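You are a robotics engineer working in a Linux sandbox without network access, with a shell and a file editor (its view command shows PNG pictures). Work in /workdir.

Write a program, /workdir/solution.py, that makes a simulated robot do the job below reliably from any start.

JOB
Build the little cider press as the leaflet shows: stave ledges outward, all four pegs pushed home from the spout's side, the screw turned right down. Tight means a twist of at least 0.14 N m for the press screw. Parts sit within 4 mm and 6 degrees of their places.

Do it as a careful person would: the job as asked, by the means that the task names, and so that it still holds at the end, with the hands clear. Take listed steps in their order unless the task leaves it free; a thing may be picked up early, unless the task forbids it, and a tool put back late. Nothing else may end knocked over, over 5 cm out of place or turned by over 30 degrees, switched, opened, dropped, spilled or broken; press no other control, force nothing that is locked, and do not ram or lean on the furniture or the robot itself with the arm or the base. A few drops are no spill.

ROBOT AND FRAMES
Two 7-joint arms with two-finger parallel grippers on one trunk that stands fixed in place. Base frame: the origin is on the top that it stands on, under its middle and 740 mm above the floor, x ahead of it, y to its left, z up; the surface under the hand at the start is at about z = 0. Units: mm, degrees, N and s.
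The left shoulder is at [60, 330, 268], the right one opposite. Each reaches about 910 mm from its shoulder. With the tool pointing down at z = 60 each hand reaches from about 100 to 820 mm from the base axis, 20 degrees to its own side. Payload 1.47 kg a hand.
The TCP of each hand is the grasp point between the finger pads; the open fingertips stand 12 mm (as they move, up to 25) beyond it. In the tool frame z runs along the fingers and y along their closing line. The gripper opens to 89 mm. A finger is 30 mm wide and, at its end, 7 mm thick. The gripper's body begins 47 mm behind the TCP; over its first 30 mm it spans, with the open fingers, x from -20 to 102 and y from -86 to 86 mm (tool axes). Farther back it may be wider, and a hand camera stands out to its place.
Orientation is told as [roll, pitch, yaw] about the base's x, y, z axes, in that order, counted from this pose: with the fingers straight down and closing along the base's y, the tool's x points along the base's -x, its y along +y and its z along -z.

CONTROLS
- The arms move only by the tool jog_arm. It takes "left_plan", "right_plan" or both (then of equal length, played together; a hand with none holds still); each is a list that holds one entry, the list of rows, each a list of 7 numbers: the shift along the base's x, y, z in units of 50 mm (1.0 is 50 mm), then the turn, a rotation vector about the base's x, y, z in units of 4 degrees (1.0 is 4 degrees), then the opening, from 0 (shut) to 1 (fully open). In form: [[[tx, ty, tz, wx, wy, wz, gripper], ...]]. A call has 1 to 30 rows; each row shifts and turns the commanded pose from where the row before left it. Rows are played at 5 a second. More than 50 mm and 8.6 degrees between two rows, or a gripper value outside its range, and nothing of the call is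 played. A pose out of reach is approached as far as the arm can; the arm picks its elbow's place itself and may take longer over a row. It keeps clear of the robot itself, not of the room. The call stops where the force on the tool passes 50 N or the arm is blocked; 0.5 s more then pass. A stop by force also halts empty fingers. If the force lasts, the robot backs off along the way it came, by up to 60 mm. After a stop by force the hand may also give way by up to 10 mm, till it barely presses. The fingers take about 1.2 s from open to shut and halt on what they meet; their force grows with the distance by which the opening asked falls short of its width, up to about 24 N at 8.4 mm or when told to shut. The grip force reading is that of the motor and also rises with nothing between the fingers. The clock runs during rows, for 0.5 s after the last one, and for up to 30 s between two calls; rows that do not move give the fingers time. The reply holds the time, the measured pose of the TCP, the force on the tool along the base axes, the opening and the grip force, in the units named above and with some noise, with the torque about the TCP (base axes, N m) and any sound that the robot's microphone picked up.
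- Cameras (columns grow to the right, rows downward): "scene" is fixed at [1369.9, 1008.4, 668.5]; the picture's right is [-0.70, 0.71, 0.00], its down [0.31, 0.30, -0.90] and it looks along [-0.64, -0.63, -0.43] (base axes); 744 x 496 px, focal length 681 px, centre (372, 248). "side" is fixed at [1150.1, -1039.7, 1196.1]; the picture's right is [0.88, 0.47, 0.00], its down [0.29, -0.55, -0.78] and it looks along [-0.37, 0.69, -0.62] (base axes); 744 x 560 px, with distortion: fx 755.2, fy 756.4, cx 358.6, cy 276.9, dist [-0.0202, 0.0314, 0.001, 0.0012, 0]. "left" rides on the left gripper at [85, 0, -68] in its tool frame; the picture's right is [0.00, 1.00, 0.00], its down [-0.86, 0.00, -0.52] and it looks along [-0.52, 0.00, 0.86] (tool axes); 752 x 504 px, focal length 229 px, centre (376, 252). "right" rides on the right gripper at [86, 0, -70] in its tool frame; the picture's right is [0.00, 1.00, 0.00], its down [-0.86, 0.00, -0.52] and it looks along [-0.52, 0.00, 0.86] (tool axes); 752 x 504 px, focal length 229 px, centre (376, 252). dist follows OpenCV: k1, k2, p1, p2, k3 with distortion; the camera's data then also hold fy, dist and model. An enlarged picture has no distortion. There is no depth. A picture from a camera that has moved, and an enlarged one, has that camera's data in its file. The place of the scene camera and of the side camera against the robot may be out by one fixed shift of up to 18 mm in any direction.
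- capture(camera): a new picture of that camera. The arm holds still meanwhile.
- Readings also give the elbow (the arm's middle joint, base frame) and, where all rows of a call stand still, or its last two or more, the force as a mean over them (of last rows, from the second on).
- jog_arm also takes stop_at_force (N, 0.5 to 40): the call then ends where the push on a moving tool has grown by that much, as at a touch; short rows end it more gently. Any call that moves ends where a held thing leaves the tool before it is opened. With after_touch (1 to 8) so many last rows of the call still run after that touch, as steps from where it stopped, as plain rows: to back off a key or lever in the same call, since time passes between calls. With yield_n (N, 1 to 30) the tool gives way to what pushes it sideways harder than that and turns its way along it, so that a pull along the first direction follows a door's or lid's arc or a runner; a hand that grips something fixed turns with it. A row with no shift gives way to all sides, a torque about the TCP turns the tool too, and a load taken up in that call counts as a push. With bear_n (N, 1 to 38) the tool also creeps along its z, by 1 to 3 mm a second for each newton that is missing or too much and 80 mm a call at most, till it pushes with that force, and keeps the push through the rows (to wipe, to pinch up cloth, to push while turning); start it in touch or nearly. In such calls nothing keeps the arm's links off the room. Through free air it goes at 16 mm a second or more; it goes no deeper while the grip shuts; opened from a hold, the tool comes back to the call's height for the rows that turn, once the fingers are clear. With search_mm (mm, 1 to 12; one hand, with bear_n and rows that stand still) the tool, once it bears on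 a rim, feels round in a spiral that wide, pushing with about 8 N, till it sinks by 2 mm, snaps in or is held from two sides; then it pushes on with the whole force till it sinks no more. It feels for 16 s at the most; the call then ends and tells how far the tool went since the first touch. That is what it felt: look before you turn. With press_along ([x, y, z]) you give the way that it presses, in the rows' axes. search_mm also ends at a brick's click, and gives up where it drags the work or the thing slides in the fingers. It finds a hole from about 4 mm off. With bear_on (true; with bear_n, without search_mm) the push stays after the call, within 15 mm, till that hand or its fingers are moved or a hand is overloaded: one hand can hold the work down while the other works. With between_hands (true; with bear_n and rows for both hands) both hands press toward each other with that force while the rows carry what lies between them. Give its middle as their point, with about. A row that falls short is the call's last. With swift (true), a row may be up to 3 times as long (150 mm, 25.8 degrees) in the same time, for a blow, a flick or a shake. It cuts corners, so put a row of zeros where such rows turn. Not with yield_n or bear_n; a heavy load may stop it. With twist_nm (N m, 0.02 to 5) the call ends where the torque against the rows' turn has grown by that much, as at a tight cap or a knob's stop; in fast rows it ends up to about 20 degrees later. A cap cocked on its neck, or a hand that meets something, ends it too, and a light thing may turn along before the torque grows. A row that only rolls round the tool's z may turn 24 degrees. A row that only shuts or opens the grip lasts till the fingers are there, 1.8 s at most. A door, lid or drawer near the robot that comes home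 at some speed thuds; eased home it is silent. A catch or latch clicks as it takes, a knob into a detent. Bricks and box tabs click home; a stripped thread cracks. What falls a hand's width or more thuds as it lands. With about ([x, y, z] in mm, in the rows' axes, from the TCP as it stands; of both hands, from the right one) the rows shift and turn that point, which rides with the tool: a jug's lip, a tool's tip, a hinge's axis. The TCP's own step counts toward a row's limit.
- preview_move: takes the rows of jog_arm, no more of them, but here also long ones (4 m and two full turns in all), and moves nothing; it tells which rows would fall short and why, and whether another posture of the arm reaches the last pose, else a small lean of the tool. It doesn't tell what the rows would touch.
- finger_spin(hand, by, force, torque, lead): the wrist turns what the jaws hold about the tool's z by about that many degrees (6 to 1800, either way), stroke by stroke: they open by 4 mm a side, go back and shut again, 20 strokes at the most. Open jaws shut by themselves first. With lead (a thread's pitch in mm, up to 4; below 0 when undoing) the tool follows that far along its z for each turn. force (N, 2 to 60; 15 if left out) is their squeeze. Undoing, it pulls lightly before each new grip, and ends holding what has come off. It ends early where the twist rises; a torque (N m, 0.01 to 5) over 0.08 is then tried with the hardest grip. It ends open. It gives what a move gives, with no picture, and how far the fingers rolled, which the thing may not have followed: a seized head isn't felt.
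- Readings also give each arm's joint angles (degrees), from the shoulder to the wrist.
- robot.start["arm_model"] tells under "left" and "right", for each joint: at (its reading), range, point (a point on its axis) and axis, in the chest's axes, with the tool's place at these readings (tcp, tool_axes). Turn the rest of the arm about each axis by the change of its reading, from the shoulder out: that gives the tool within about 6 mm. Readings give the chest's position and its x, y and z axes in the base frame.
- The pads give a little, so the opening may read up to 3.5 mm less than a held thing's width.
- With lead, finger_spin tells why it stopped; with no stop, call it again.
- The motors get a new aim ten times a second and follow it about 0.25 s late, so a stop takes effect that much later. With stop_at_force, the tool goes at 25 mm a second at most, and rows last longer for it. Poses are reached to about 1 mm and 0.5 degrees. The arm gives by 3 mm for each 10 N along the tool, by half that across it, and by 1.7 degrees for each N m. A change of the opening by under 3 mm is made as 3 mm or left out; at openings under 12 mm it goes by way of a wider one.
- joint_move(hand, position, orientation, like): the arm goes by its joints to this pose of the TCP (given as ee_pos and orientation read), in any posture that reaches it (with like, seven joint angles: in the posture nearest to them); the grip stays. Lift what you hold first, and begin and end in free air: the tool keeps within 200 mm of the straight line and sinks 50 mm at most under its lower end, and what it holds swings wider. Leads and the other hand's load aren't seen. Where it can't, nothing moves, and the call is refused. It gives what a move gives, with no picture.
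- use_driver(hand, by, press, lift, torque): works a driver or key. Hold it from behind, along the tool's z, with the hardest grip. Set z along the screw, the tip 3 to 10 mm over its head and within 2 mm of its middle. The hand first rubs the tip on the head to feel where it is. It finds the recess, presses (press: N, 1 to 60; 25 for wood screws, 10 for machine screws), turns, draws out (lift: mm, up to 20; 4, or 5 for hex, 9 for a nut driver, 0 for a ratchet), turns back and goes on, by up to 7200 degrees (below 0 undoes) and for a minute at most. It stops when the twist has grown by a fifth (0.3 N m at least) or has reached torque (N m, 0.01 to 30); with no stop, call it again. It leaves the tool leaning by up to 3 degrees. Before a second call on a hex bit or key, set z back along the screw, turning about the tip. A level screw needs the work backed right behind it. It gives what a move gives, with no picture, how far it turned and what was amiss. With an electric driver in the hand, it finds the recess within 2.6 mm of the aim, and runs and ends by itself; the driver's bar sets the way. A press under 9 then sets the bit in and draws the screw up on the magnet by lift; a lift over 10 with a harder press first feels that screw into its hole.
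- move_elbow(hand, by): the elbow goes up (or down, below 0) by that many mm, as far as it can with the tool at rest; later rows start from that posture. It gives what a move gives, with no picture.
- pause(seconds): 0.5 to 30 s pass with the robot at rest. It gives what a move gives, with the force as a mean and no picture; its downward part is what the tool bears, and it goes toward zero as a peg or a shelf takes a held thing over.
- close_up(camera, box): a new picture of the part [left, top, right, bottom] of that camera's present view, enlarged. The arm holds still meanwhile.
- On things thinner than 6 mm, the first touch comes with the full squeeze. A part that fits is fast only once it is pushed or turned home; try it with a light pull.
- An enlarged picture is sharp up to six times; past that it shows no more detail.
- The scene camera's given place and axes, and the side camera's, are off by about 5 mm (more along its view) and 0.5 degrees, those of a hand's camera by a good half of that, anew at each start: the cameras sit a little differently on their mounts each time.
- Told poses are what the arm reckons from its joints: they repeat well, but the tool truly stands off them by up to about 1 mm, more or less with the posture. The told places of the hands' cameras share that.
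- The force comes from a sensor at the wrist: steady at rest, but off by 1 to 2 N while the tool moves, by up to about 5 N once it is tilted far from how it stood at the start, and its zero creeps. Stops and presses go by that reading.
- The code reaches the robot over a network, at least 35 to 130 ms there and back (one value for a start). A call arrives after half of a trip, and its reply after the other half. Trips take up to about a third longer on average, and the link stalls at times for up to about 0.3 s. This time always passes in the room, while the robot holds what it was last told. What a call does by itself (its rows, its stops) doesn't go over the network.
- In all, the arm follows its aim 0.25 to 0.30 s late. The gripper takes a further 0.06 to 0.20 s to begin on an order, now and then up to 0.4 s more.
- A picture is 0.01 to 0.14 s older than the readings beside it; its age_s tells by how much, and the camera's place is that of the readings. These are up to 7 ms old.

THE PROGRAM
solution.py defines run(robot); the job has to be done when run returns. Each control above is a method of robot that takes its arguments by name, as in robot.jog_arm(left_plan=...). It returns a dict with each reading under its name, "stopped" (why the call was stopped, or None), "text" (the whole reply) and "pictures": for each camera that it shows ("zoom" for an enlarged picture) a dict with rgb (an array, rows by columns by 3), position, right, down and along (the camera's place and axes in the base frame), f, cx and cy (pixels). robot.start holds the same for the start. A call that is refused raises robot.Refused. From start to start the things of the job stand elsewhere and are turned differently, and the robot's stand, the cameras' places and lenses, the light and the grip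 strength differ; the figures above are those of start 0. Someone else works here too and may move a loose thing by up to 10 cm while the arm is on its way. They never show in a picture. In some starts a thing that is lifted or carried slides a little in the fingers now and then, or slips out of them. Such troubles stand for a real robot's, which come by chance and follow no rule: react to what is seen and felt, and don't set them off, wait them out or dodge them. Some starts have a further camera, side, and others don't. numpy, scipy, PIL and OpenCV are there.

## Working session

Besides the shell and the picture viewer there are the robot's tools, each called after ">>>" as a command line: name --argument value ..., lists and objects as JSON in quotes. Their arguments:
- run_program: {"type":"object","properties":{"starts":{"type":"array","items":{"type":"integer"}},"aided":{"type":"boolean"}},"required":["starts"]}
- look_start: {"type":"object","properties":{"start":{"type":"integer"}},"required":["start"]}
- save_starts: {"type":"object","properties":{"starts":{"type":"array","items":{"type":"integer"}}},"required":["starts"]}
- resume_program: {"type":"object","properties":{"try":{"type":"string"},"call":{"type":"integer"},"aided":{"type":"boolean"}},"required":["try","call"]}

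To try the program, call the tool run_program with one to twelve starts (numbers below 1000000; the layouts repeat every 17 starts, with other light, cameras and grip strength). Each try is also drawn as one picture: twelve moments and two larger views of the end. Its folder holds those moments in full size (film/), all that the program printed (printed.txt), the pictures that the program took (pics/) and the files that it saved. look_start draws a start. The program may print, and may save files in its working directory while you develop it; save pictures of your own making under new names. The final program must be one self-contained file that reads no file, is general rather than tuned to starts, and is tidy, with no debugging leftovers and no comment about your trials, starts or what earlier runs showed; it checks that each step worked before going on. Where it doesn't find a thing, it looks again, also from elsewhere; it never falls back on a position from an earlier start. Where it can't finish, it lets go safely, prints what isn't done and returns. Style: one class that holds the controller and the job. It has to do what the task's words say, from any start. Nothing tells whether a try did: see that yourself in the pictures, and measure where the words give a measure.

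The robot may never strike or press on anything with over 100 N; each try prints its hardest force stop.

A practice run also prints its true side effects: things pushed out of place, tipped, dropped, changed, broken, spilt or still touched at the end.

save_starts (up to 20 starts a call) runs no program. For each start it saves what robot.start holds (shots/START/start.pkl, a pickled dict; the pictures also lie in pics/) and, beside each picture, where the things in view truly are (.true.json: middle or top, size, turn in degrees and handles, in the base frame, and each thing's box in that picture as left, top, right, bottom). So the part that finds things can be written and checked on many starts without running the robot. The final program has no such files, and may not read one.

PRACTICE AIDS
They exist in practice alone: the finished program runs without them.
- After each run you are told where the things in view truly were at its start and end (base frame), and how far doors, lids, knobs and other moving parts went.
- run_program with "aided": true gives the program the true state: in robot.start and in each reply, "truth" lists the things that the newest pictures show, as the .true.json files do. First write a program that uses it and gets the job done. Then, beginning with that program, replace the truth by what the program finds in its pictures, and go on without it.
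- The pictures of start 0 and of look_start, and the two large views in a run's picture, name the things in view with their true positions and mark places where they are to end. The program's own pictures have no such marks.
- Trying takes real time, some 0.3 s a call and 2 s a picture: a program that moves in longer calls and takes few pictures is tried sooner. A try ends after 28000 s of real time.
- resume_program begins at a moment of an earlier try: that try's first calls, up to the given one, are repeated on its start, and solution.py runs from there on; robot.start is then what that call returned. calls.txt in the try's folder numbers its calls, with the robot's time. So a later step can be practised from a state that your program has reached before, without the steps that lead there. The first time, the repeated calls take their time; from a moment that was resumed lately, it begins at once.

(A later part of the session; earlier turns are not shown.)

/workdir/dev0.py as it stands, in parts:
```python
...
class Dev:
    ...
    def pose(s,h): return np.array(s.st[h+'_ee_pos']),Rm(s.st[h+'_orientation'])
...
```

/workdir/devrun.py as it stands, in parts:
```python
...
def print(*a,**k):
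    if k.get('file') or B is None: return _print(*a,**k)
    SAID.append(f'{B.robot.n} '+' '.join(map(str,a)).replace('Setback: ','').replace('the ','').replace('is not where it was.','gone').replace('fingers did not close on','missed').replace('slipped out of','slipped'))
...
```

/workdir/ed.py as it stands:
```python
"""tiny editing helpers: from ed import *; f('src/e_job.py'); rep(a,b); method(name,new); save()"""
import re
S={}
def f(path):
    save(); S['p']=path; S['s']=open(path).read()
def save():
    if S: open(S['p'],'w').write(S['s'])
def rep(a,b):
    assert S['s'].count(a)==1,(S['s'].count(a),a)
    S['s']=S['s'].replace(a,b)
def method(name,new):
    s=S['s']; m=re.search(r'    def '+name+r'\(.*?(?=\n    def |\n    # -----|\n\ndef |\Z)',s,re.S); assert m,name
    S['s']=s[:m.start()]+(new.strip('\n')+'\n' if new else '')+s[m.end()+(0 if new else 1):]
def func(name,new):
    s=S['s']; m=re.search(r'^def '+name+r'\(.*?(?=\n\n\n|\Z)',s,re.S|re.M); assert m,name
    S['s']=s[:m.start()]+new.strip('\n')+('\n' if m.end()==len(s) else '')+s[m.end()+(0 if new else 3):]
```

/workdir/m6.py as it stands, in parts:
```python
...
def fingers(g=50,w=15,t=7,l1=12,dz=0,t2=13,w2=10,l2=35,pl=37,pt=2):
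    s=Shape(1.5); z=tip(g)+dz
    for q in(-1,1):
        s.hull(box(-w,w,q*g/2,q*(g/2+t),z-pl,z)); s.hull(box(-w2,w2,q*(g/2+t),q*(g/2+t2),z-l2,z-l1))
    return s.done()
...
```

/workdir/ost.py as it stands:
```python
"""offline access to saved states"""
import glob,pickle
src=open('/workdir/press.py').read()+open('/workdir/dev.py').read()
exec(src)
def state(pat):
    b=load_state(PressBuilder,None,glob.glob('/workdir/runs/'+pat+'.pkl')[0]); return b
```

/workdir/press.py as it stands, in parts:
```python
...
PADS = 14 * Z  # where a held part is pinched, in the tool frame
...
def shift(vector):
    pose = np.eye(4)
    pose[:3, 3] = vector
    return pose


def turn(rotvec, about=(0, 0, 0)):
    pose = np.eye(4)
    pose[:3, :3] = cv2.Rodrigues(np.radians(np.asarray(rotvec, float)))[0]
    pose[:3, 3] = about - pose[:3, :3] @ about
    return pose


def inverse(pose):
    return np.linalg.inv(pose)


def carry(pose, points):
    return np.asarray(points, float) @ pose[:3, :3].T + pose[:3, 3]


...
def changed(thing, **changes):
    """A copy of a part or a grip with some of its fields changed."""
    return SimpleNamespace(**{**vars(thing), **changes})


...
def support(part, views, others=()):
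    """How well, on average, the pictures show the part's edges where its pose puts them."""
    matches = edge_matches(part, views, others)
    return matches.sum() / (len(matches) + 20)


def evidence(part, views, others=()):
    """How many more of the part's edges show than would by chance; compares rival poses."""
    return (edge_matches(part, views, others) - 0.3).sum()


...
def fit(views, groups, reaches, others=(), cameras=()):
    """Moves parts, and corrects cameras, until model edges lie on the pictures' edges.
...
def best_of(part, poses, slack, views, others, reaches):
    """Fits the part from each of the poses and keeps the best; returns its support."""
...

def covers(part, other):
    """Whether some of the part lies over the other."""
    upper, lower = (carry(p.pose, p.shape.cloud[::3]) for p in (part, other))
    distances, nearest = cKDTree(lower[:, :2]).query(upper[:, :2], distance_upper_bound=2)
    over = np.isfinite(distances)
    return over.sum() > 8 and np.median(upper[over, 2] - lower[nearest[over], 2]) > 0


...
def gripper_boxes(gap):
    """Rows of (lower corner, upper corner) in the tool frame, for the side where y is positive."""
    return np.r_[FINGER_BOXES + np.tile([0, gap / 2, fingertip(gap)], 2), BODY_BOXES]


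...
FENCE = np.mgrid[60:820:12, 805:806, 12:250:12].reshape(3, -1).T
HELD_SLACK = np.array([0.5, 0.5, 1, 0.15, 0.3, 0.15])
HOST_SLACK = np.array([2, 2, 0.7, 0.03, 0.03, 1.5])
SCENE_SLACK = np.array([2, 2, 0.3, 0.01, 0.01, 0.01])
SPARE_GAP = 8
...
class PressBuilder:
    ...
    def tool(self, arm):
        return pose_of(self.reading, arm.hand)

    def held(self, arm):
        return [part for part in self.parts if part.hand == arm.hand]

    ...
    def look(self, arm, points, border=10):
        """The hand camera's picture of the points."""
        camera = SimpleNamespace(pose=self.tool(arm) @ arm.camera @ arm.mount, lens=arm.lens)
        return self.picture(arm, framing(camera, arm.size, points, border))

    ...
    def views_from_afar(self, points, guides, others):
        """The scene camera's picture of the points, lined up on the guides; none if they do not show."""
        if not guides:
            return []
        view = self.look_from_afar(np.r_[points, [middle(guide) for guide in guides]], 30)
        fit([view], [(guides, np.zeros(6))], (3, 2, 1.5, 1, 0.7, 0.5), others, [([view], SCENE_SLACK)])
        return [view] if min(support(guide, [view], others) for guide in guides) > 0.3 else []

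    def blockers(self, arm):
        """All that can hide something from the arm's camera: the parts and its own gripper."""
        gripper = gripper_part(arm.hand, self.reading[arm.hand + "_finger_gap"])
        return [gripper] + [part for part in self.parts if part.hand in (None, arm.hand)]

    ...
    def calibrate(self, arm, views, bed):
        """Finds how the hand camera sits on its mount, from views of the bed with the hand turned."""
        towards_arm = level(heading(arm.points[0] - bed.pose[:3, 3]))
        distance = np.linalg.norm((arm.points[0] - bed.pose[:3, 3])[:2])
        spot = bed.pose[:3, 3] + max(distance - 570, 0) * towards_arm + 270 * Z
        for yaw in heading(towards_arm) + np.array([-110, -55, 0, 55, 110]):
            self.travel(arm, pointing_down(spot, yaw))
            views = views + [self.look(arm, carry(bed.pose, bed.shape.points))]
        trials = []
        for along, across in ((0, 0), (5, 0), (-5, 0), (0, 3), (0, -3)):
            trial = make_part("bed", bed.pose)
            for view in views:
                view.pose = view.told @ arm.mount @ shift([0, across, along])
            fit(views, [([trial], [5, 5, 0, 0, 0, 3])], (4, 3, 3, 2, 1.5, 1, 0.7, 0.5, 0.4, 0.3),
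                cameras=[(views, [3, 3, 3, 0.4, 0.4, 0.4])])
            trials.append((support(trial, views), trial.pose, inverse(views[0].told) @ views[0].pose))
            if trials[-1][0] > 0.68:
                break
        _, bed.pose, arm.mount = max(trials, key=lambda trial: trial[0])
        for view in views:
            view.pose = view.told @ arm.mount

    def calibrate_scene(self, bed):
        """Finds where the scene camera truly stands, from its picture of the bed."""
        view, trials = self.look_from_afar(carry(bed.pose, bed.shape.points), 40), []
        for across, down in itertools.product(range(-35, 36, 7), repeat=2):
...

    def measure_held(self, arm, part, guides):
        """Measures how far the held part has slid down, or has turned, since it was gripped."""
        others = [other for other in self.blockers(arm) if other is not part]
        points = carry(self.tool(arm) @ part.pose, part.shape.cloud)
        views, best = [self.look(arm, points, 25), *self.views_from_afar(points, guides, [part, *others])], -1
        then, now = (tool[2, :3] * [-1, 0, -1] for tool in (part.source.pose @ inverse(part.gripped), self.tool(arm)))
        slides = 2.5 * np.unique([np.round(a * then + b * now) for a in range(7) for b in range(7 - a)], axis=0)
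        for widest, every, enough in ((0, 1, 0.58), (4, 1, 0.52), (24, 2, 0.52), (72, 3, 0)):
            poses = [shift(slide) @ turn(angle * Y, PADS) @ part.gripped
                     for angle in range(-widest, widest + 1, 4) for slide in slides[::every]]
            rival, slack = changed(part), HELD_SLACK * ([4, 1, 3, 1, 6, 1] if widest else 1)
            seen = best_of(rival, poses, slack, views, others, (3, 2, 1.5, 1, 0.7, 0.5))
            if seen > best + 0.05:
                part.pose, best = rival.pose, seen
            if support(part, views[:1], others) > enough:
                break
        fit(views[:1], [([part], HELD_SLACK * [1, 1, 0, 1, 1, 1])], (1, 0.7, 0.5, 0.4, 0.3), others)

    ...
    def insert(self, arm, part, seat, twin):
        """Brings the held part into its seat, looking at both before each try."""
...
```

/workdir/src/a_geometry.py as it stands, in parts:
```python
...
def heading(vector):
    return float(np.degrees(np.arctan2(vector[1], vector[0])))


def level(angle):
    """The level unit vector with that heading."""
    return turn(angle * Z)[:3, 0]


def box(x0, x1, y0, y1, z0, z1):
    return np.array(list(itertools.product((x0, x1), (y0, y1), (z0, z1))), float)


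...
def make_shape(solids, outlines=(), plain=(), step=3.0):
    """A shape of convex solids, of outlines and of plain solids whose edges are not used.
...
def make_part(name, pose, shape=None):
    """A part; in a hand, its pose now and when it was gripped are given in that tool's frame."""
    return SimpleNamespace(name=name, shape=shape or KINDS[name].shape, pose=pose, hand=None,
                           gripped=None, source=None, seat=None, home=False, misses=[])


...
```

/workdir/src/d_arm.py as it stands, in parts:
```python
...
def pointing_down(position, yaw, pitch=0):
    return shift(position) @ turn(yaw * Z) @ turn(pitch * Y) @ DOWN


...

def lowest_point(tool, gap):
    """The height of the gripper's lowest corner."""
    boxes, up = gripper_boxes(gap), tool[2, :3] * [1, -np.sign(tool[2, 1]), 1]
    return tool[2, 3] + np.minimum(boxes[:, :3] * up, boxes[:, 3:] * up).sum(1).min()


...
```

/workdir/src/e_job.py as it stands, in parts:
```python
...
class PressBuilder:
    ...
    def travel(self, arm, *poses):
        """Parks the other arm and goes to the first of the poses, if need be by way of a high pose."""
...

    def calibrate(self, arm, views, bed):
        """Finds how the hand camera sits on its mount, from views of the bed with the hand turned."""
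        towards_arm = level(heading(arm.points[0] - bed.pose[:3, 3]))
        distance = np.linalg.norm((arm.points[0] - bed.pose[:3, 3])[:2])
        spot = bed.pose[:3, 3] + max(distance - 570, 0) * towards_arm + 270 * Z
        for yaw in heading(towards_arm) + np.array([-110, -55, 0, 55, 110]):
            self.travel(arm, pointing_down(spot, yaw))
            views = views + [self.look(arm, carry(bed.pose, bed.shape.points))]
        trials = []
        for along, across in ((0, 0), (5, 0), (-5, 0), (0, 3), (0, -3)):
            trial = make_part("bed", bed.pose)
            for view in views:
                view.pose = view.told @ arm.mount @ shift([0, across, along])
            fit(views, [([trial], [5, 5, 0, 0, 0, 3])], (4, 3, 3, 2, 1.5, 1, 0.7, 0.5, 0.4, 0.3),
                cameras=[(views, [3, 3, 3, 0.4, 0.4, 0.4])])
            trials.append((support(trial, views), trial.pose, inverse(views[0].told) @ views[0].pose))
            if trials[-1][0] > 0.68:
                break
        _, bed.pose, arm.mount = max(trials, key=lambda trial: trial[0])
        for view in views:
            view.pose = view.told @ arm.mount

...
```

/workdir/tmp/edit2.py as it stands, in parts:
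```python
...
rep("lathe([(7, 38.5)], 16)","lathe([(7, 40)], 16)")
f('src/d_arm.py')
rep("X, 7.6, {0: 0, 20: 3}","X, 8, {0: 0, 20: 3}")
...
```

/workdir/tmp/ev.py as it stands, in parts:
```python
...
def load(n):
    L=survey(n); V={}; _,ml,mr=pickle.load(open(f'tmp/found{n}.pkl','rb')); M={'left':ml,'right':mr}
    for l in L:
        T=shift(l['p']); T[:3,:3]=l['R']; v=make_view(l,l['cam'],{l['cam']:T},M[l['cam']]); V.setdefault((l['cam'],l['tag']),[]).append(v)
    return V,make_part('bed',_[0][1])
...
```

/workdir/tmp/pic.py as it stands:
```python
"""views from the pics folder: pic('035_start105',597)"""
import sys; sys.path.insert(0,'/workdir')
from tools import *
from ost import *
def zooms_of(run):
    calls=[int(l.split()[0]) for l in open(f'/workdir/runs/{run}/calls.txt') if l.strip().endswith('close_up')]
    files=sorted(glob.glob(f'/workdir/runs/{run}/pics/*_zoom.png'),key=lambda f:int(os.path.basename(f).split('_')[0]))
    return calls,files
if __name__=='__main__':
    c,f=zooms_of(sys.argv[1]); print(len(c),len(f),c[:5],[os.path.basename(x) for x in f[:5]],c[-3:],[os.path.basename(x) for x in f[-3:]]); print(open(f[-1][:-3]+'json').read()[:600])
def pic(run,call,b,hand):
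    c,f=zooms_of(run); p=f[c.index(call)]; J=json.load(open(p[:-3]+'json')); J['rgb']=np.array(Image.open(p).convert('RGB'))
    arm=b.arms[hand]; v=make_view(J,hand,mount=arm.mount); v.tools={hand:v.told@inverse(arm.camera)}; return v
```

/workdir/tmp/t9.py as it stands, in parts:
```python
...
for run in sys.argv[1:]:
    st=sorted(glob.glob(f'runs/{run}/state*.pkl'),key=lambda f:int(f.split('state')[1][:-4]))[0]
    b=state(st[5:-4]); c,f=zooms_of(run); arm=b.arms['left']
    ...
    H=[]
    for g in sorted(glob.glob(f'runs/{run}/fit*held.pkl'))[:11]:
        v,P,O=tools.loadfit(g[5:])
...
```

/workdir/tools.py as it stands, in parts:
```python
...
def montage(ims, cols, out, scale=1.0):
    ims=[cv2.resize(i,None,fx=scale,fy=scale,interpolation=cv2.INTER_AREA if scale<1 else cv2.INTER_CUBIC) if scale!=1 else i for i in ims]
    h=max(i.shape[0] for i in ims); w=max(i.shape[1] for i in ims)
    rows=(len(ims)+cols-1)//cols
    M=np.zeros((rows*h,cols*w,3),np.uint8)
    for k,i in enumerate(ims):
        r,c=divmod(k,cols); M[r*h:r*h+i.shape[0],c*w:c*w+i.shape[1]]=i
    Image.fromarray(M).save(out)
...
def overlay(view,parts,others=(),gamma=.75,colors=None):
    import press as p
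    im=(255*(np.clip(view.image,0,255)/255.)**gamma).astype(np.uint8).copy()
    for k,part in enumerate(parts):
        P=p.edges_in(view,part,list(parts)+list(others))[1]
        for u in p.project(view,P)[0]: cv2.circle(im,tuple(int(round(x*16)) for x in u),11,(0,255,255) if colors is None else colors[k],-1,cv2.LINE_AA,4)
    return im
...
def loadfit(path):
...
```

View /workdir/tmp/m1.png

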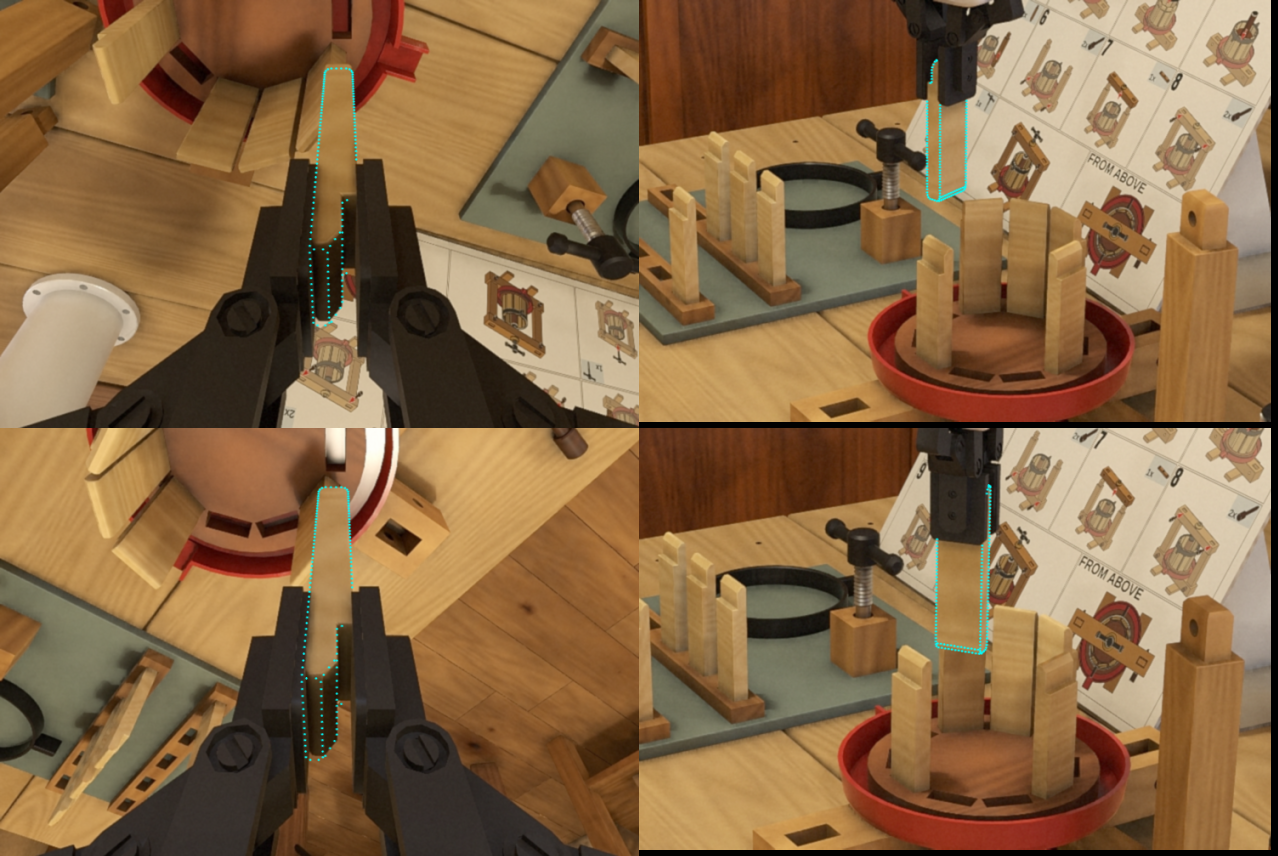

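```bash
cd /workdir && cat > tmp/e6.py <<'E'
from ed import *
f('src/e_job.py')
method('measure_held','''
    def measure_held(self, arm, part, guides):
        """Looks at the held part, with the hand camera and from afar, and measures how it sits in the fingers."""
        others = [other for other in self.blockers(arm) if other is not part]
        points = carry(self.tool(arm) @ part.pose, part.shape.cloud)
        views = [self.look(arm, points, 25), *self.views_from_afar(points, guides, [part, *others])]
        measure_slide(part, views, others, [part.source.pose @ inverse(part.gripped), self.tool(arm)])
''')
rep("HELD_SLACK = np.array([0.5, 0.5, 1, 0.15, 0.3, 0.15])\n","")
rep('''        _, bed.pose, arm.mount = max(trials, key=lambda trial: trial[0])
        for view in views:
            view.pose = view.told @ arm.mount
''','''        _, bed.pose, arm.mount = max(trials, key=lambda trial: trial[0])
        for view in views:
            view.pose = view.told @ arm.mount
        near = views[-5:]
        fit(near, [([bed], [5, 5, 0, 0, 0, 3])], (1.5, 1, 0.7, 0.5, 0.4, 0.3, 0.3), cameras=[(near, MOUNT_SLACK)])
        arm.mount = inverse(near[0].told) @ near[0].pose
''')
rep("cameras=[(views, [3, 3, 3, 0.4, 0.4, 0.4])])","cameras=[(views, MOUNT_SLACK)])")
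rep("SCENE_SLACK =","MOUNT_SLACK = np.array([3, 3, 3, 0.4, 0.4, 0.4])\nSCENE_SLACK =")
f('src/c_finding.py')
rep('''def covers(part, other):''','''def measure_slide(part, views, others, tools):
    """Fits a held part that may have slid down, or turned, while the tool had either of two poses."""
    then, now = (tool[2, :3] * [-1, 0, -1] for tool in tools)
    slides = 2.5 * np.unique([np.round(a * then + b * now) for a in range(7) for b in range(7 - a)], axis=0)
    slack, best = np.r_[np.maximum(abs(then), abs(now)) + [0.15, 0.5, 0.15], 0.15, 0.2, 0.15], -1
    for widest, every, enough in ((0, 1, 0.58), (4, 1, 0.52), (24, 2, 0.52), (72, 3, 0)):
        poses = [shift(slide) @ turn(angle * Y, PADS) @ part.gripped
                 for angle in range(-widest, widest + 1, 4) for slide in slides[::every]]
        rival, wider = changed(part), [1 + widest / 4, 1, 1 + widest / 24, 1, 8 if widest else 1, 1]
        seen = best_of(rival, poses, slack * wider, views, others, (3, 2, 1.5, 1, 0.7, 0.5))
        if seen > best + 0.06:
            part.pose, best = rival.pose, seen
        if support(part, views[:1], others) > enough:
            break
    fit(views[:1], [([part], [0.3, 0.5, 0, 0.15, 0.2, 0.15])], (1, 0.7, 0.5, 0.4, 0.3), others)


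def covers(part, other):''')
save()
E
./p tmp/e6.py; ./p build.py; cat > tmp/t10.py <<'E'
import numpy as np,press as p,tools,glob,collections,sys,pickle,time,re
from press import *
np.set_printoptions(precision=2,suppress=True,linewidth=200)
def dif(A,B):
    D=inverse(A)@B; return np.r_[D[:3,3],Rotation.from_matrix(D[:3,:3]).as_rotvec(degrees=True)].round(2)
R=collections.defaultdict(list)
for run in sorted(glob.glob('runs/'+sys.argv[1])):
  for f in sorted(glob.glob(run+'/fit*')):
    if 'inspect' in f: x=pickle.load(open(f,'rb'))[1][0][0]; src=x[3]; k=0
    if 'held' not in f: continue
    k+=1
    if k>2: continue
    V,P,O=tools.loadfit(f[5:]); q=P[0]; old=q.pose; q.gripped=q.before; t=time.time()
    measure_slide(q,V,O,[src@inverse(q.gripped),V[0].tools[q.hand]])
    d=dif(shift(PADS),q.pose@inverse(q.before)@shift(PADS)); e=dif(old,q.pose); R[q.name].append(np.r_[d,time.time()-t])
    if np.linalg.norm(e[:3])>1.2 or (q.name=='stave' and abs(d[0])>.9): print(f[9:25],q.name,k,d,'vs old',e[:3],round(support(q,V[:1],O),2),round(support(changed(q,pose=old),V[:1],O),2))
for k,v in R.items(): print(k,len(v),np.mean(v,0),np.std(v,0))
E
(./p tmp/t10.py '036_start12*' > tmp/o1.txt &  ./p tmp/t10.py '03[56]_start1[13][35]' > tmp/o2.txt; wait); cat tmp/o1.txt tmp/o2.txt | sed 's/np.float64//g' | tr -s ' ' | cut -c1-140
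```

```text
start121/fit0420 upright 1 [ 7.36 0.3 13.16 -0.02 0.15 -0.02] vs old [ 2.11 -0.1 2.28] 0.55 0.53
start122/fit0315 stave 1 [-0.14 -0.39 0.08 -0.03 -0.1 -0.03] vs old [ 0.01 -0.25 2.27] 0.64 0.65
start128/fit0486 upright 1 [ 1.43 -0.03 -0.93 -0.15 0.09 0.1 ] vs old [ 0. -0.34 1.45] 0.63 0.64
start129/fit0193 stave 1 [-0.07 -0.32 -0.14 0.08 -0.01 -0.03] vs old [-0.04 0.63 1.36] 0.65 0.67
start129/fit0636 peg 1 [ 0.07 1.79 0.62 -0.02 0.01 0.03] vs old [-1.33 -0.06 -0.74] 0.63 0.64
stave 77 [-0.07 -0.04 0.51 0.02 -0.06 -0. 0.44] [0.11 0.52 1.07 0.13 0.13 0.03 0.97]
hoop 7 [ 0.05 0.06 0.2 -0.01 -0.73 0.03 0.48] [0.24 0.56 0.68 0.06 1.93 0.05 0.39]
plate 7 [0.1 0.22 0.5 0.05 0.02 0. 1.13] [0.24 0.61 0.55 0.1 0.16 0. 2.09]
upright 20 [0.78 0.07 2.07 0.03 0.06 0.01 1.69] [2.52 0.45 3.94 0.12 0.18 0.08 2.45]
peg 32 [ 0.01 0.15 0.24 -0. -0.02 -0.01 0.55] [0.27 0.7 0.62 0.01 0.26 0.03 1.08]
beam 7 [ 0.24 0.21 -0.34 -0.05 0.01 0.03 0.42] [0.13 0.81 0.46 0.08 0.15 0.09 0.31]
screw 7 [ 0.08 0.25 -0.01 0.02 -0.06 -0.03 1.67] [0.24 0.66 0.26 0.08 0.08 0.07 3.17]
start113/fit0347 stave 1 [ 1. -0.95 -1.31 -0.18 1.41 -0.02] vs old [ 1.26 -2.37 -0.06] 0.56 0.67
start113/fit0356 stave 2 [ 1.12 -1.06 -1.44 -0.17 1.13 -0.02] vs old [ 1.29 -2.15 0.21] 0.58 0.67
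start113/fit0447 upright 1 [-1.65 -0.91 1.41 -0.12 1.24 -0.2 ] vs old [ 1.09 -0.39 -0.93] 0.58 0.43
start113/fit0456 upright 2 [-1.52 -0.73 2.23 -0.2 1.85 -0.34] vs old [ 3.85 -0.79 -0.29] 0.7 0.43
start113/fit0984 peg 1 [-0.03 -0.89 1.18 0.01 0. 0.07] vs old [-0.2 0.06 -2.43] 0.53 0.71
start115/fit0560 beam 1 [ 2.04 -0.56 -0.23 0.07 0.31 0.13] vs old [-1.72 -0.45 0.32] 0.6 0.46
start133/fit0316 stave 1 [ 0.02 -0.56 2.56 -0.33 0. 0.03] vs old [0.05 0.64 1.89] 0.67 0.69
start133/fit0520 upright 2 [ 1.21 -0.55 1.15 -0.14 0.04 0.17] vs old [ 0.02 0.05 -1.95] 0.66 0.59
start133/fit0750 screw 1 [ 0.33 -0.56 4.55 0.05 -0.25 0.11] vs old [-1. 0.28 -0.94] 0.65 0.7
start135/fit0219 stave 1 [-2.23 -0.44 1.15 -0.03 0.05 -0.08] vs old [ 0. 0.05 -0.04] 0.6 0.6
start135/fit0246 stave 1 [-0.2 1.17 1.95 0.08 -2.92 0. ] vs old [ 0.05 -1.27 -0.2 ] 0.6 0.63
start135/fit0376 stave 1 [-0.02 1.13 0.61 0.07 -0.01 0.01] vs old [ 0.04 -0.13 1.56] 0.63 0.66
start135/fit0559 upright 2 [-0.16 1.25 0.88 0.24 -0.01 0.01] vs old [1.32 0.21 0.16] 0.6 0.66
stave 44 [-0.07 -0.15 1.01 -0.02 -0.1 -0. 0.92] [0.43 0.54 1.58 0.13 0.66 0.03 1.72]
hoop 5 [ 0.77 -0.11 0.43 0.02 6.14 -0. 4.98] [ 1.48 0.61 0.99 0.07 12.52 0.06 5.92]
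plate 4 [ 0.07 -0.29 1.73 0.04 0.06 0. 0.49] [0.39 0.71 2.93 0.05 0.15 0. 0.37]
upright 14 [-0.28 -0.26 0.39 -0.02 0.27 -0.05 2.8 ] [0.88 0.8 0.95 0.15 0.55 0.15 3.26]
peg 16 [ 0.12 -0.06 0.58 -0.01 0.08 -0.02 0.77] [0.86 0.77 1.28 0.02 0.93 0.06 0.81]
beam 4 [ 0.47 -0.11 -0.34 0.02 0.2 0.07 4.07] [0.95 0.8 0.54 0.11 0.09 0.07 3.73]
screw 4 [-0.12 -0.23 2.7 -0.03 -0.04 -0.01 0.68] [0.68 0.84 2.28 0.09 0.28 0.08 0.5 ]
```

```bash
cd /workdir && cat > tmp/t11.py <<'E'
import numpy as np,press as p,tools,glob,sys
from press import *
np.set_printoptions(precision=2,suppress=True,linewidth=200)
def dif(A,B):
    D=inverse(A)@B; return np.r_[D[:3,3],Rotation.from_matrix(D[:3,:3]).as_rotvec(degrees=True)].round(2)
for f in ['036_start135/fit0246_h*','035_start113/fit0347_h*','035_start113/fit0984_h*']:
    V,P,O=tools.loadfit(f); q=P[0]; print(f)
    for y in (-1,0,1):
      for z,reaches in ((0,(3,2,1.5,1,.7,.5)),(0,(1.5,1,.7,.5)),(2.5,(1.5,1,.7,.5))):
        r=changed(q,pose=shift([0,y,z])@q.before); fit(V,[([r],np.array([.15,.5,1.15,.15,.2,.15]))],reaches,O)
        print(' ',y,z,reaches[0],dif(shift(PADS),r.pose@inverse(q.before)@shift(PADS))[:5],np.array([support(r,[v],O) for v in V]),round(evidence(r,V,O)))
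E
./p tmp/t11.py | tr -s ' '
```

```text
036_start135/fit0246_h*
 -1 0 3 [-0.01 -1.13 0.43 0.05 -0.07] [0.32 0.58] 62
 -1 0 1.5 [-0.01 -1.12 0.31 0.05 -0.07] [0.32 0.58] 63
 -1 2.5 1.5 [-0.01 -1.14 2.11 0.04 -0.06] [0.31 0.53] 53
 0 0 3 [-0.07 -0.37 0.86 0.03 -0.09] [0.34 0.46] 46
 0 0 1.5 [-0.07 -0.25 0.24 0.01 -0.07] [0.35 0.42] 40
 0 2.5 1.5 [-0.07 -0.13 1.45 0.01 -0.04] [0.38 0.38] 40
 1 0 3 [-0.03 1.16 0.35 0.08 -0.07] [0.64 0.26] 58
 1 0 1.5 [-0.04 1.16 0.3 0.08 -0.06] [0.64 0.25] 58
 1 2.5 1.5 [-0.04 1.19 2.14 0.08 -0.03] [0.6 0.25] 53
035_start113/fit0347_h*
 -1 0 3 [ 0.06 -0.44 -1.03 -0.1 0.06] [0.51 0.41] 67
 -1 0 1.5 [ 0.06 -0.57 -0.66 -0.09 0.04] [0.52 0.34] 57
 -1 2.5 1.5 [ 0.05 -0.5 2.51 -0.08 0.02] [0.47 0.28] 37
 0 0 3 [ 0.04 -0.2 -1.03 -0.06 0.08] [0.5 0.44] 76
 0 0 1.5 [ 0.04 -0.23 -0.99 -0.06 0.07] [0.5 0.44] 77
 0 2.5 1.5 [ 0.03 -0.22 2.45 -0.05 0.03] [0.46 0.32] 45
 1 0 3 [ 0.05 0.3 -0.9 -0. 0.1 ] [0.41 0.46] 57
 1 0 1.5 [ 0.02 0.74 -0.7 -0. 0.04] [0.35 0.48] 53
 1 2.5 1.5 [-0.01 0.72 1.19 -0.01 -0.02] [0.33 0.42] 39
035_start113/fit0984_h*
 -1 0 3 [-0.05 -1. 1.16 -0. -0. ] [0.53 0.57] 80
 -1 0 1.5 [-0.05 -1. 1.16 -0. 0. ] [0.52 0.57] 80
 -1 2.5 1.5 [-0.05 -0.99 1.24 -0. -0.05] [0.53 0.57] 81
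 0 0 3 [-0.04 -0.85 1.18 0.01 0. ] [0.53 0.56] 81
 0 0 1.5 [-0.04 -0.84 1.17 0.01 0. ] [0.53 0.56] 81
 0 2.5 1.5 [-0.05 -0.83 1.25 0.01 -0.04] [0.53 0.57] 81
 1 0 3 [-0.05 -0.65 1.21 0.01 0. ] [0.51 0.56] 78
 1 0 1.5 [-0.04 0.26 1.39 0.01 0.02] [0.35 0.53] 48
 1 2.5 1.5 [-0.02 0.91 1.63 0. -0.02] [0.33 0.52] 44
```

```bash
cd /workdir && grep -n "^def make_shape" -A6 src/a_geometry.py | cut -c1-130; grep -n "^def box" -A3 src/a_geometry.py; cat > tmp/t12.py <<'E'
import sys; sys.path.insert(0,'tmp')
from pic import *
import tools
def fingers(hand,gap):
    solids=[box(*c[[0,3,1,4,2,5]])*[1,s,1] for c in gripper_boxes(gap)[:2] for s in (1,-1)]
    return changed(make_part('fingers',np.eye(4),make_shape(solids)),hand=hand)
ims=[]
for run in sys.argv[1:]:
    out={}
    for g in sorted(glob.glob(f'runs/{run}/fit*held.pkl'))[:10]:
        v,P,O=tools.loadfit(g[5:]); q=P[0]; v=v[:1]; r=changed(q); r.pose=shift([0,0,(q.pose@inverse(q.before))[2,3]])@q.before
        best_of(r,[shift(y*Y)@r.pose for y in(-1,0,1)],np.array([.5,1,1,.2,.2,.2]),v,O,(1.5,1,.7,.5,.4,.3))
        F=fingers(q.hand,11.0); s=best_of(F,[shift(y*Y) for y in (-1.5,0,1.5)],np.array([2,2,2,.2,.2,.2]),v,[r],(2,1.5,1,.7,.5,.4,.3))
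        out.setdefault(q.hand,[]).append([dif(shift(PADS),r.pose@inverse(q.before)@shift(PADS))[1],*dif(shift(PADS),F.pose@shift(PADS))[:4],s])
    ims.append(tools.overlay(v[0],[F],[r])[150:,200:560])
    for h,x in out.items(): print(run,h,np.mean(x,0),np.std(x,0))
tools.montage(ims[:3],3,'tmp/m1.png',1.2)
E
./p tmp/t12.py 036_start135 036_start129 035_start113 035_start115 035_start103 035_start118 036_start121
```

```text
95:def make_shape(solids, outlines=(), plain=(), step=3.0):
96-    """A shape of convex solids, of outlines and of plain solids whose edges are not used.
97-
98-    An outline is (corners, normal); a normal of 1 or -1 points away from or towards the z axis.
99-    """
100-    rng = np.random.default_rng(0)
101-    rows, planes, skins = [], [], []
66:def box(x0, x1, y0, y1, z0, z1):
67-    return np.array(list(itertools.product((x0, x1), (y0, y1), (z0, z1))), float)
68-
69-
036_start135 right [-0.2  -1.42 -0.23 -0.14 -0.    0.6 ] [0.2  0.24 0.06 0.15 0.01 0.01]
036_start135 left [ 1.12 -0.79  1.34  0.67  0.    0.59] [0.04 0.06 0.07 0.08 0.01 0.01]
036_start129 right [-0.48 -1.18 -0.39  0.54  0.    0.62] [0.11 0.17 0.06 0.33 0.01 0.02]
036_start129 left [ 1.57 -1.32  2.13  0.62 -0.01  0.58] [0.16 0.08 0.09 0.1  0.01 0.01]
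035_start113 right [ 0.09 -1.37  0.1   0.04 -0.    0.58] [0.08 0.11 0.08 0.08 0.   0.  ]
035_start113 left [-0.6  -1.4  -0.92  0.41  0.    0.59] [0.4  0.07 0.02 0.07 0.01 0.01]
035_start115 right [ 0.03 -0.87 -0.04  0.53  0.    0.55] [0.08 0.57 0.09 0.05 0.01 0.09]
035_start115 left [-0.79 -0.99 -0.77 -0.04  0.01  0.58] [0.05 0.18 0.09 0.28 0.01 0.  ]
035_start103 right [ 0.13 -1.37  0.52  0.03  0.    0.6 ] [0.16 0.05 0.08 0.08 0.01 0.01]
035_start103 left [ 0.72 -0.92  1.11 -0.14 -0.01  0.56] [0. 0. 0. 0. 0. 0.]
035_start118 right [ 0.41 -1.12  0.59 -0.08 -0.    0.57] [0.18 0.07 0.04 0.1  0.01 0.01]
035_start118 left [-0.7  -0.88 -0.64  0.83 -0.    0.6 ] [0.1  0.32 0.15 0.21 0.01 0.02]
036_start121 right [ 0.21 -1.14  0.33  0.25 -0.01  0.58] [0.1  0.12 0.05 0.06 0.01 0.01]
036_start121 left [-0.   -1.55  0.2   0.31 -0.    0.59] [0.05 0.37 0.12 0.28 0.01 0.01]
```

View /workdir/tmp/m1.png

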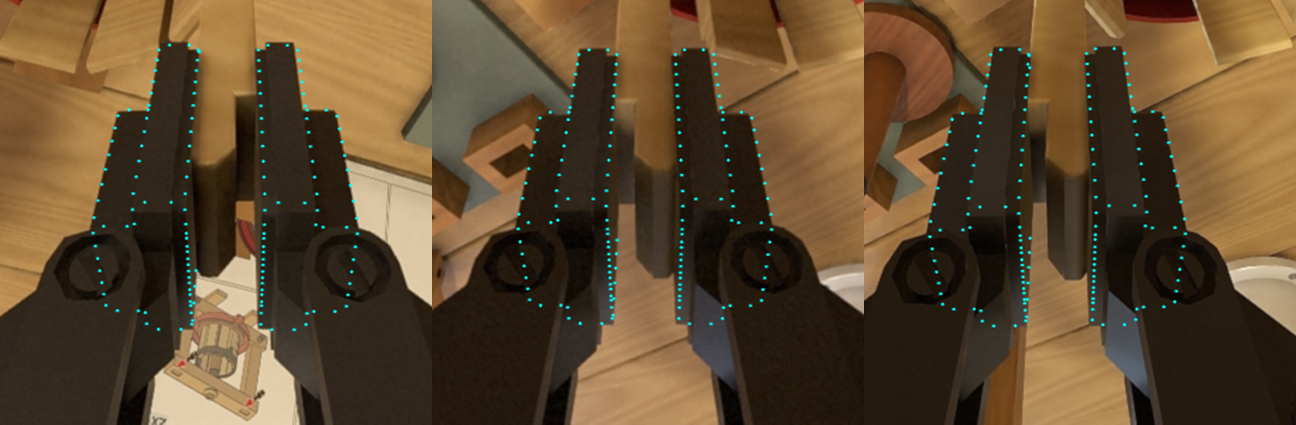

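```bash
cd /workdir && cat > tmp/e7.py <<'E'
from ed import *
f('src/d_arm.py')
rep('''def lowest_point(tool, gap):''','''def fingers_part(hand, gap):
    """The ends of the fingers, as a part whose edges can be fitted."""
    solids = [box(*corners[[0, 3, 1, 4, 2, 5]]) * [1, side, 1] for corners in gripper_boxes(gap)[:2] for side in (1, -1)]
    return changed(make_part("fingers", np.eye(4), make_shape(solids)), hand=hand)


def lowest_point(tool, gap):''')
f('src/e_job.py')
method('calibrate','''
    def calibrate(self, arm, scanned, bed):
        """Finds how the hand camera sits on its mount, from its fingers and from the bed with the hand turned."""
        towards_arm = level(heading(arm.points[0] - bed.pose[:3, 3]))
        distance = np.linalg.norm((arm.points[0] - bed.pose[:3, 3])[:2])
        spot, near = bed.pose[:3, 3] + max(distance - 570, 0) * towards_arm + 270 * Z, []
        for yaw in heading(towards_arm) + np.array([-110, -55, 0, 55, 110]):
            self.travel(arm, pointing_down(spot, yaw))
            near.append(self.look(arm, carry(bed.pose, bed.shape.points)))
        fingers = fingers_part(arm.hand, self.reading[arm.hand + "_finger_gap"])
        near.append(self.look(arm, carry(self.tool(arm), fingers.shape.points)))
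        views, trials = scanned + near, []
        for along, across in ((0, 0), (5, 0), (-5, 0), (0, 3), (0, -3)):
            trial = make_part("bed", bed.pose)
            for view in views:
                view.pose = view.told @ arm.mount @ shift([0, across, along])
            fit(views, [([trial], ON_TABLE_SLACK)], (4, 3, 3, 2, 1.5, 1, 0.7, 0.5, 0.4, 0.3),
                cameras=[(views, MOUNT_SLACK)])
            trials.append((support(trial, views), trial.pose, [view.pose for view in near]))
            if trials[-1][0] > 0.68:
                break
        _, bed.pose, poses = max(trials, key=lambda trial: trial[0])
        for view, pose in zip(near, poses):
            view.pose = pose
        fit(near, [([bed], ON_TABLE_SLACK), ([fingers], [2, 0, 2, 0, 0, 0])], (2, 2, 1.5, 1, 0.7, 0.5, 0.4, 0.3, 0.3),
            cameras=[(near, MOUNT_SLACK)])
        arm.mount = inverse(near[0].told) @ near[0].pose
        for view in scanned:
            view.pose = view.told @ arm.mount
''')
rep("MOUNT_SLACK =","ON_TABLE_SLACK = np.array([5, 5, 0, 0, 0, 3])\nMOUNT_SLACK =")
save()
E
./p tmp/e7.py; ./p build.py; grep -n "gap=" src/d_arm.py | head -3; cat > tmp/t13.py <<'E'
import sys; sys.path.insert(0,'tmp')
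from pic import *
import tools
for run in sys.argv[1:]:
    st=sorted(glob.glob(f'runs/{run}/state*.pkl'),key=lambda f:int(f.split('state')[1][:-4]))[0]
    b=state(st[5:-4]); c,f=zooms_of(run); arm=b.arms['left']
    V=[pic(run,k,b,'left') for k in c[5:10]]; H=[]
    for g in sorted(glob.glob(f'runs/{run}/fit*held.pkl'))[:11]:
        v,P,O=tools.loadfit(g[5:])
        if P[0].hand=='left': H.append((v[0],P[0],O))
    for v in V: v.tools={'left':shift([0,0,5000.])}
    F=fingers_part('left',11.); bed=changed(b.parts[0]); near=V+[H[0][0]]; bed2=changed(bed)
    import press
    ei=edges_in
    def edges_in(view,part,others=()): return (np.zeros(0,int),np.zeros((0,3))) if (part.name=='bed' and view is near[-1]) else ei(view,part,others)
    fit(near,[([bed],ON_TABLE_SLACK),([F],[2,0,2,0,0,0])],(2,2,1.5,1,.7,.5,.4,.3,.3),[H[0][1]],cameras=[(near,MOUNT_SLACK)])
    edges_in=ei
    m=inverse(near[0].told)@near[0].pose; R=[]
    for v,q,O in H:
        v.pose=v.told@m; r=changed(q); r.pose=shift([0,0,(q.pose@inverse(q.before))[2,3]])@q.before
        best_of(r,[shift(y*Y)@r.pose for y in(-1,0,1)],np.array([.5,1,1,.2,.2,.2]),[v],O,(1.5,1,.7,.5,.4,.3)); R.append(dif(shift(PADS),r.pose@inverse(q.before)@shift(PADS)))
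    print(run[4:],dif(np.eye(4),m),round(support(bed,V),3),'F',F.pose[:3,3],round(support(F,near[-1:]),2),'held',np.median(R,0)[[0,1,3,5]])
E
./p tmp/t13.py 036_start135 036_start129 035_start113 035_start115 035_start103 035_start118 036_start121
```

```text
45:                           aim=tool, gap=FULL_GAP, parked=False, mount=np.eye(4), body=None, shunned=[],
start135 [ 1.73  2.21  1.51 -0.03  0.04 -0.05] 0.781 F [ 0.34  0.   -1.27] 0.52 held [-0.26  0.59  0.11 -0.01]
start129 [ 1.29  1.57 -3.58 -0.15  0.01  0.04] 0.779 F [ 1.41  0.   -1.47] 0.51 held [-0.02  0.73  0.1  -0.01]
start113 [1.01 0.07 2.7  0.12 0.05 0.43] 0.799 F [-1.62  0.    0.47] 0.6 held [-0.12  0.02 -0.15  0.01]
start115 [-2.12 -1.9  -1.41 -0.03 -0.11 -0.05] 0.744 F [-1.59 -0.    0.28] 0.59 held [ 0.08 -0.36  0.   -0.01]
start103 [ 1.13  0.57 -7.51  0.08  0.42 -0.04] 0.765 F [-1.37  0.   -0.  ] 0.54 held [-0.1   0.39  0.04 -0.01]
start118 [-4.03  0.13 -1.88  0.07  0.03 -0.22] 0.783 F [-1.84 -0.    1.29] 0.6 held [-0.21 -0.34  0.11 -0.02]
start121 [-2.91 -0.98 -5.84  0.06 -0.08  0.06] 0.771 F [-1.33 -0.   -0.09] 0.58 held [-0.11  0.11  0.01  0.  ]
```

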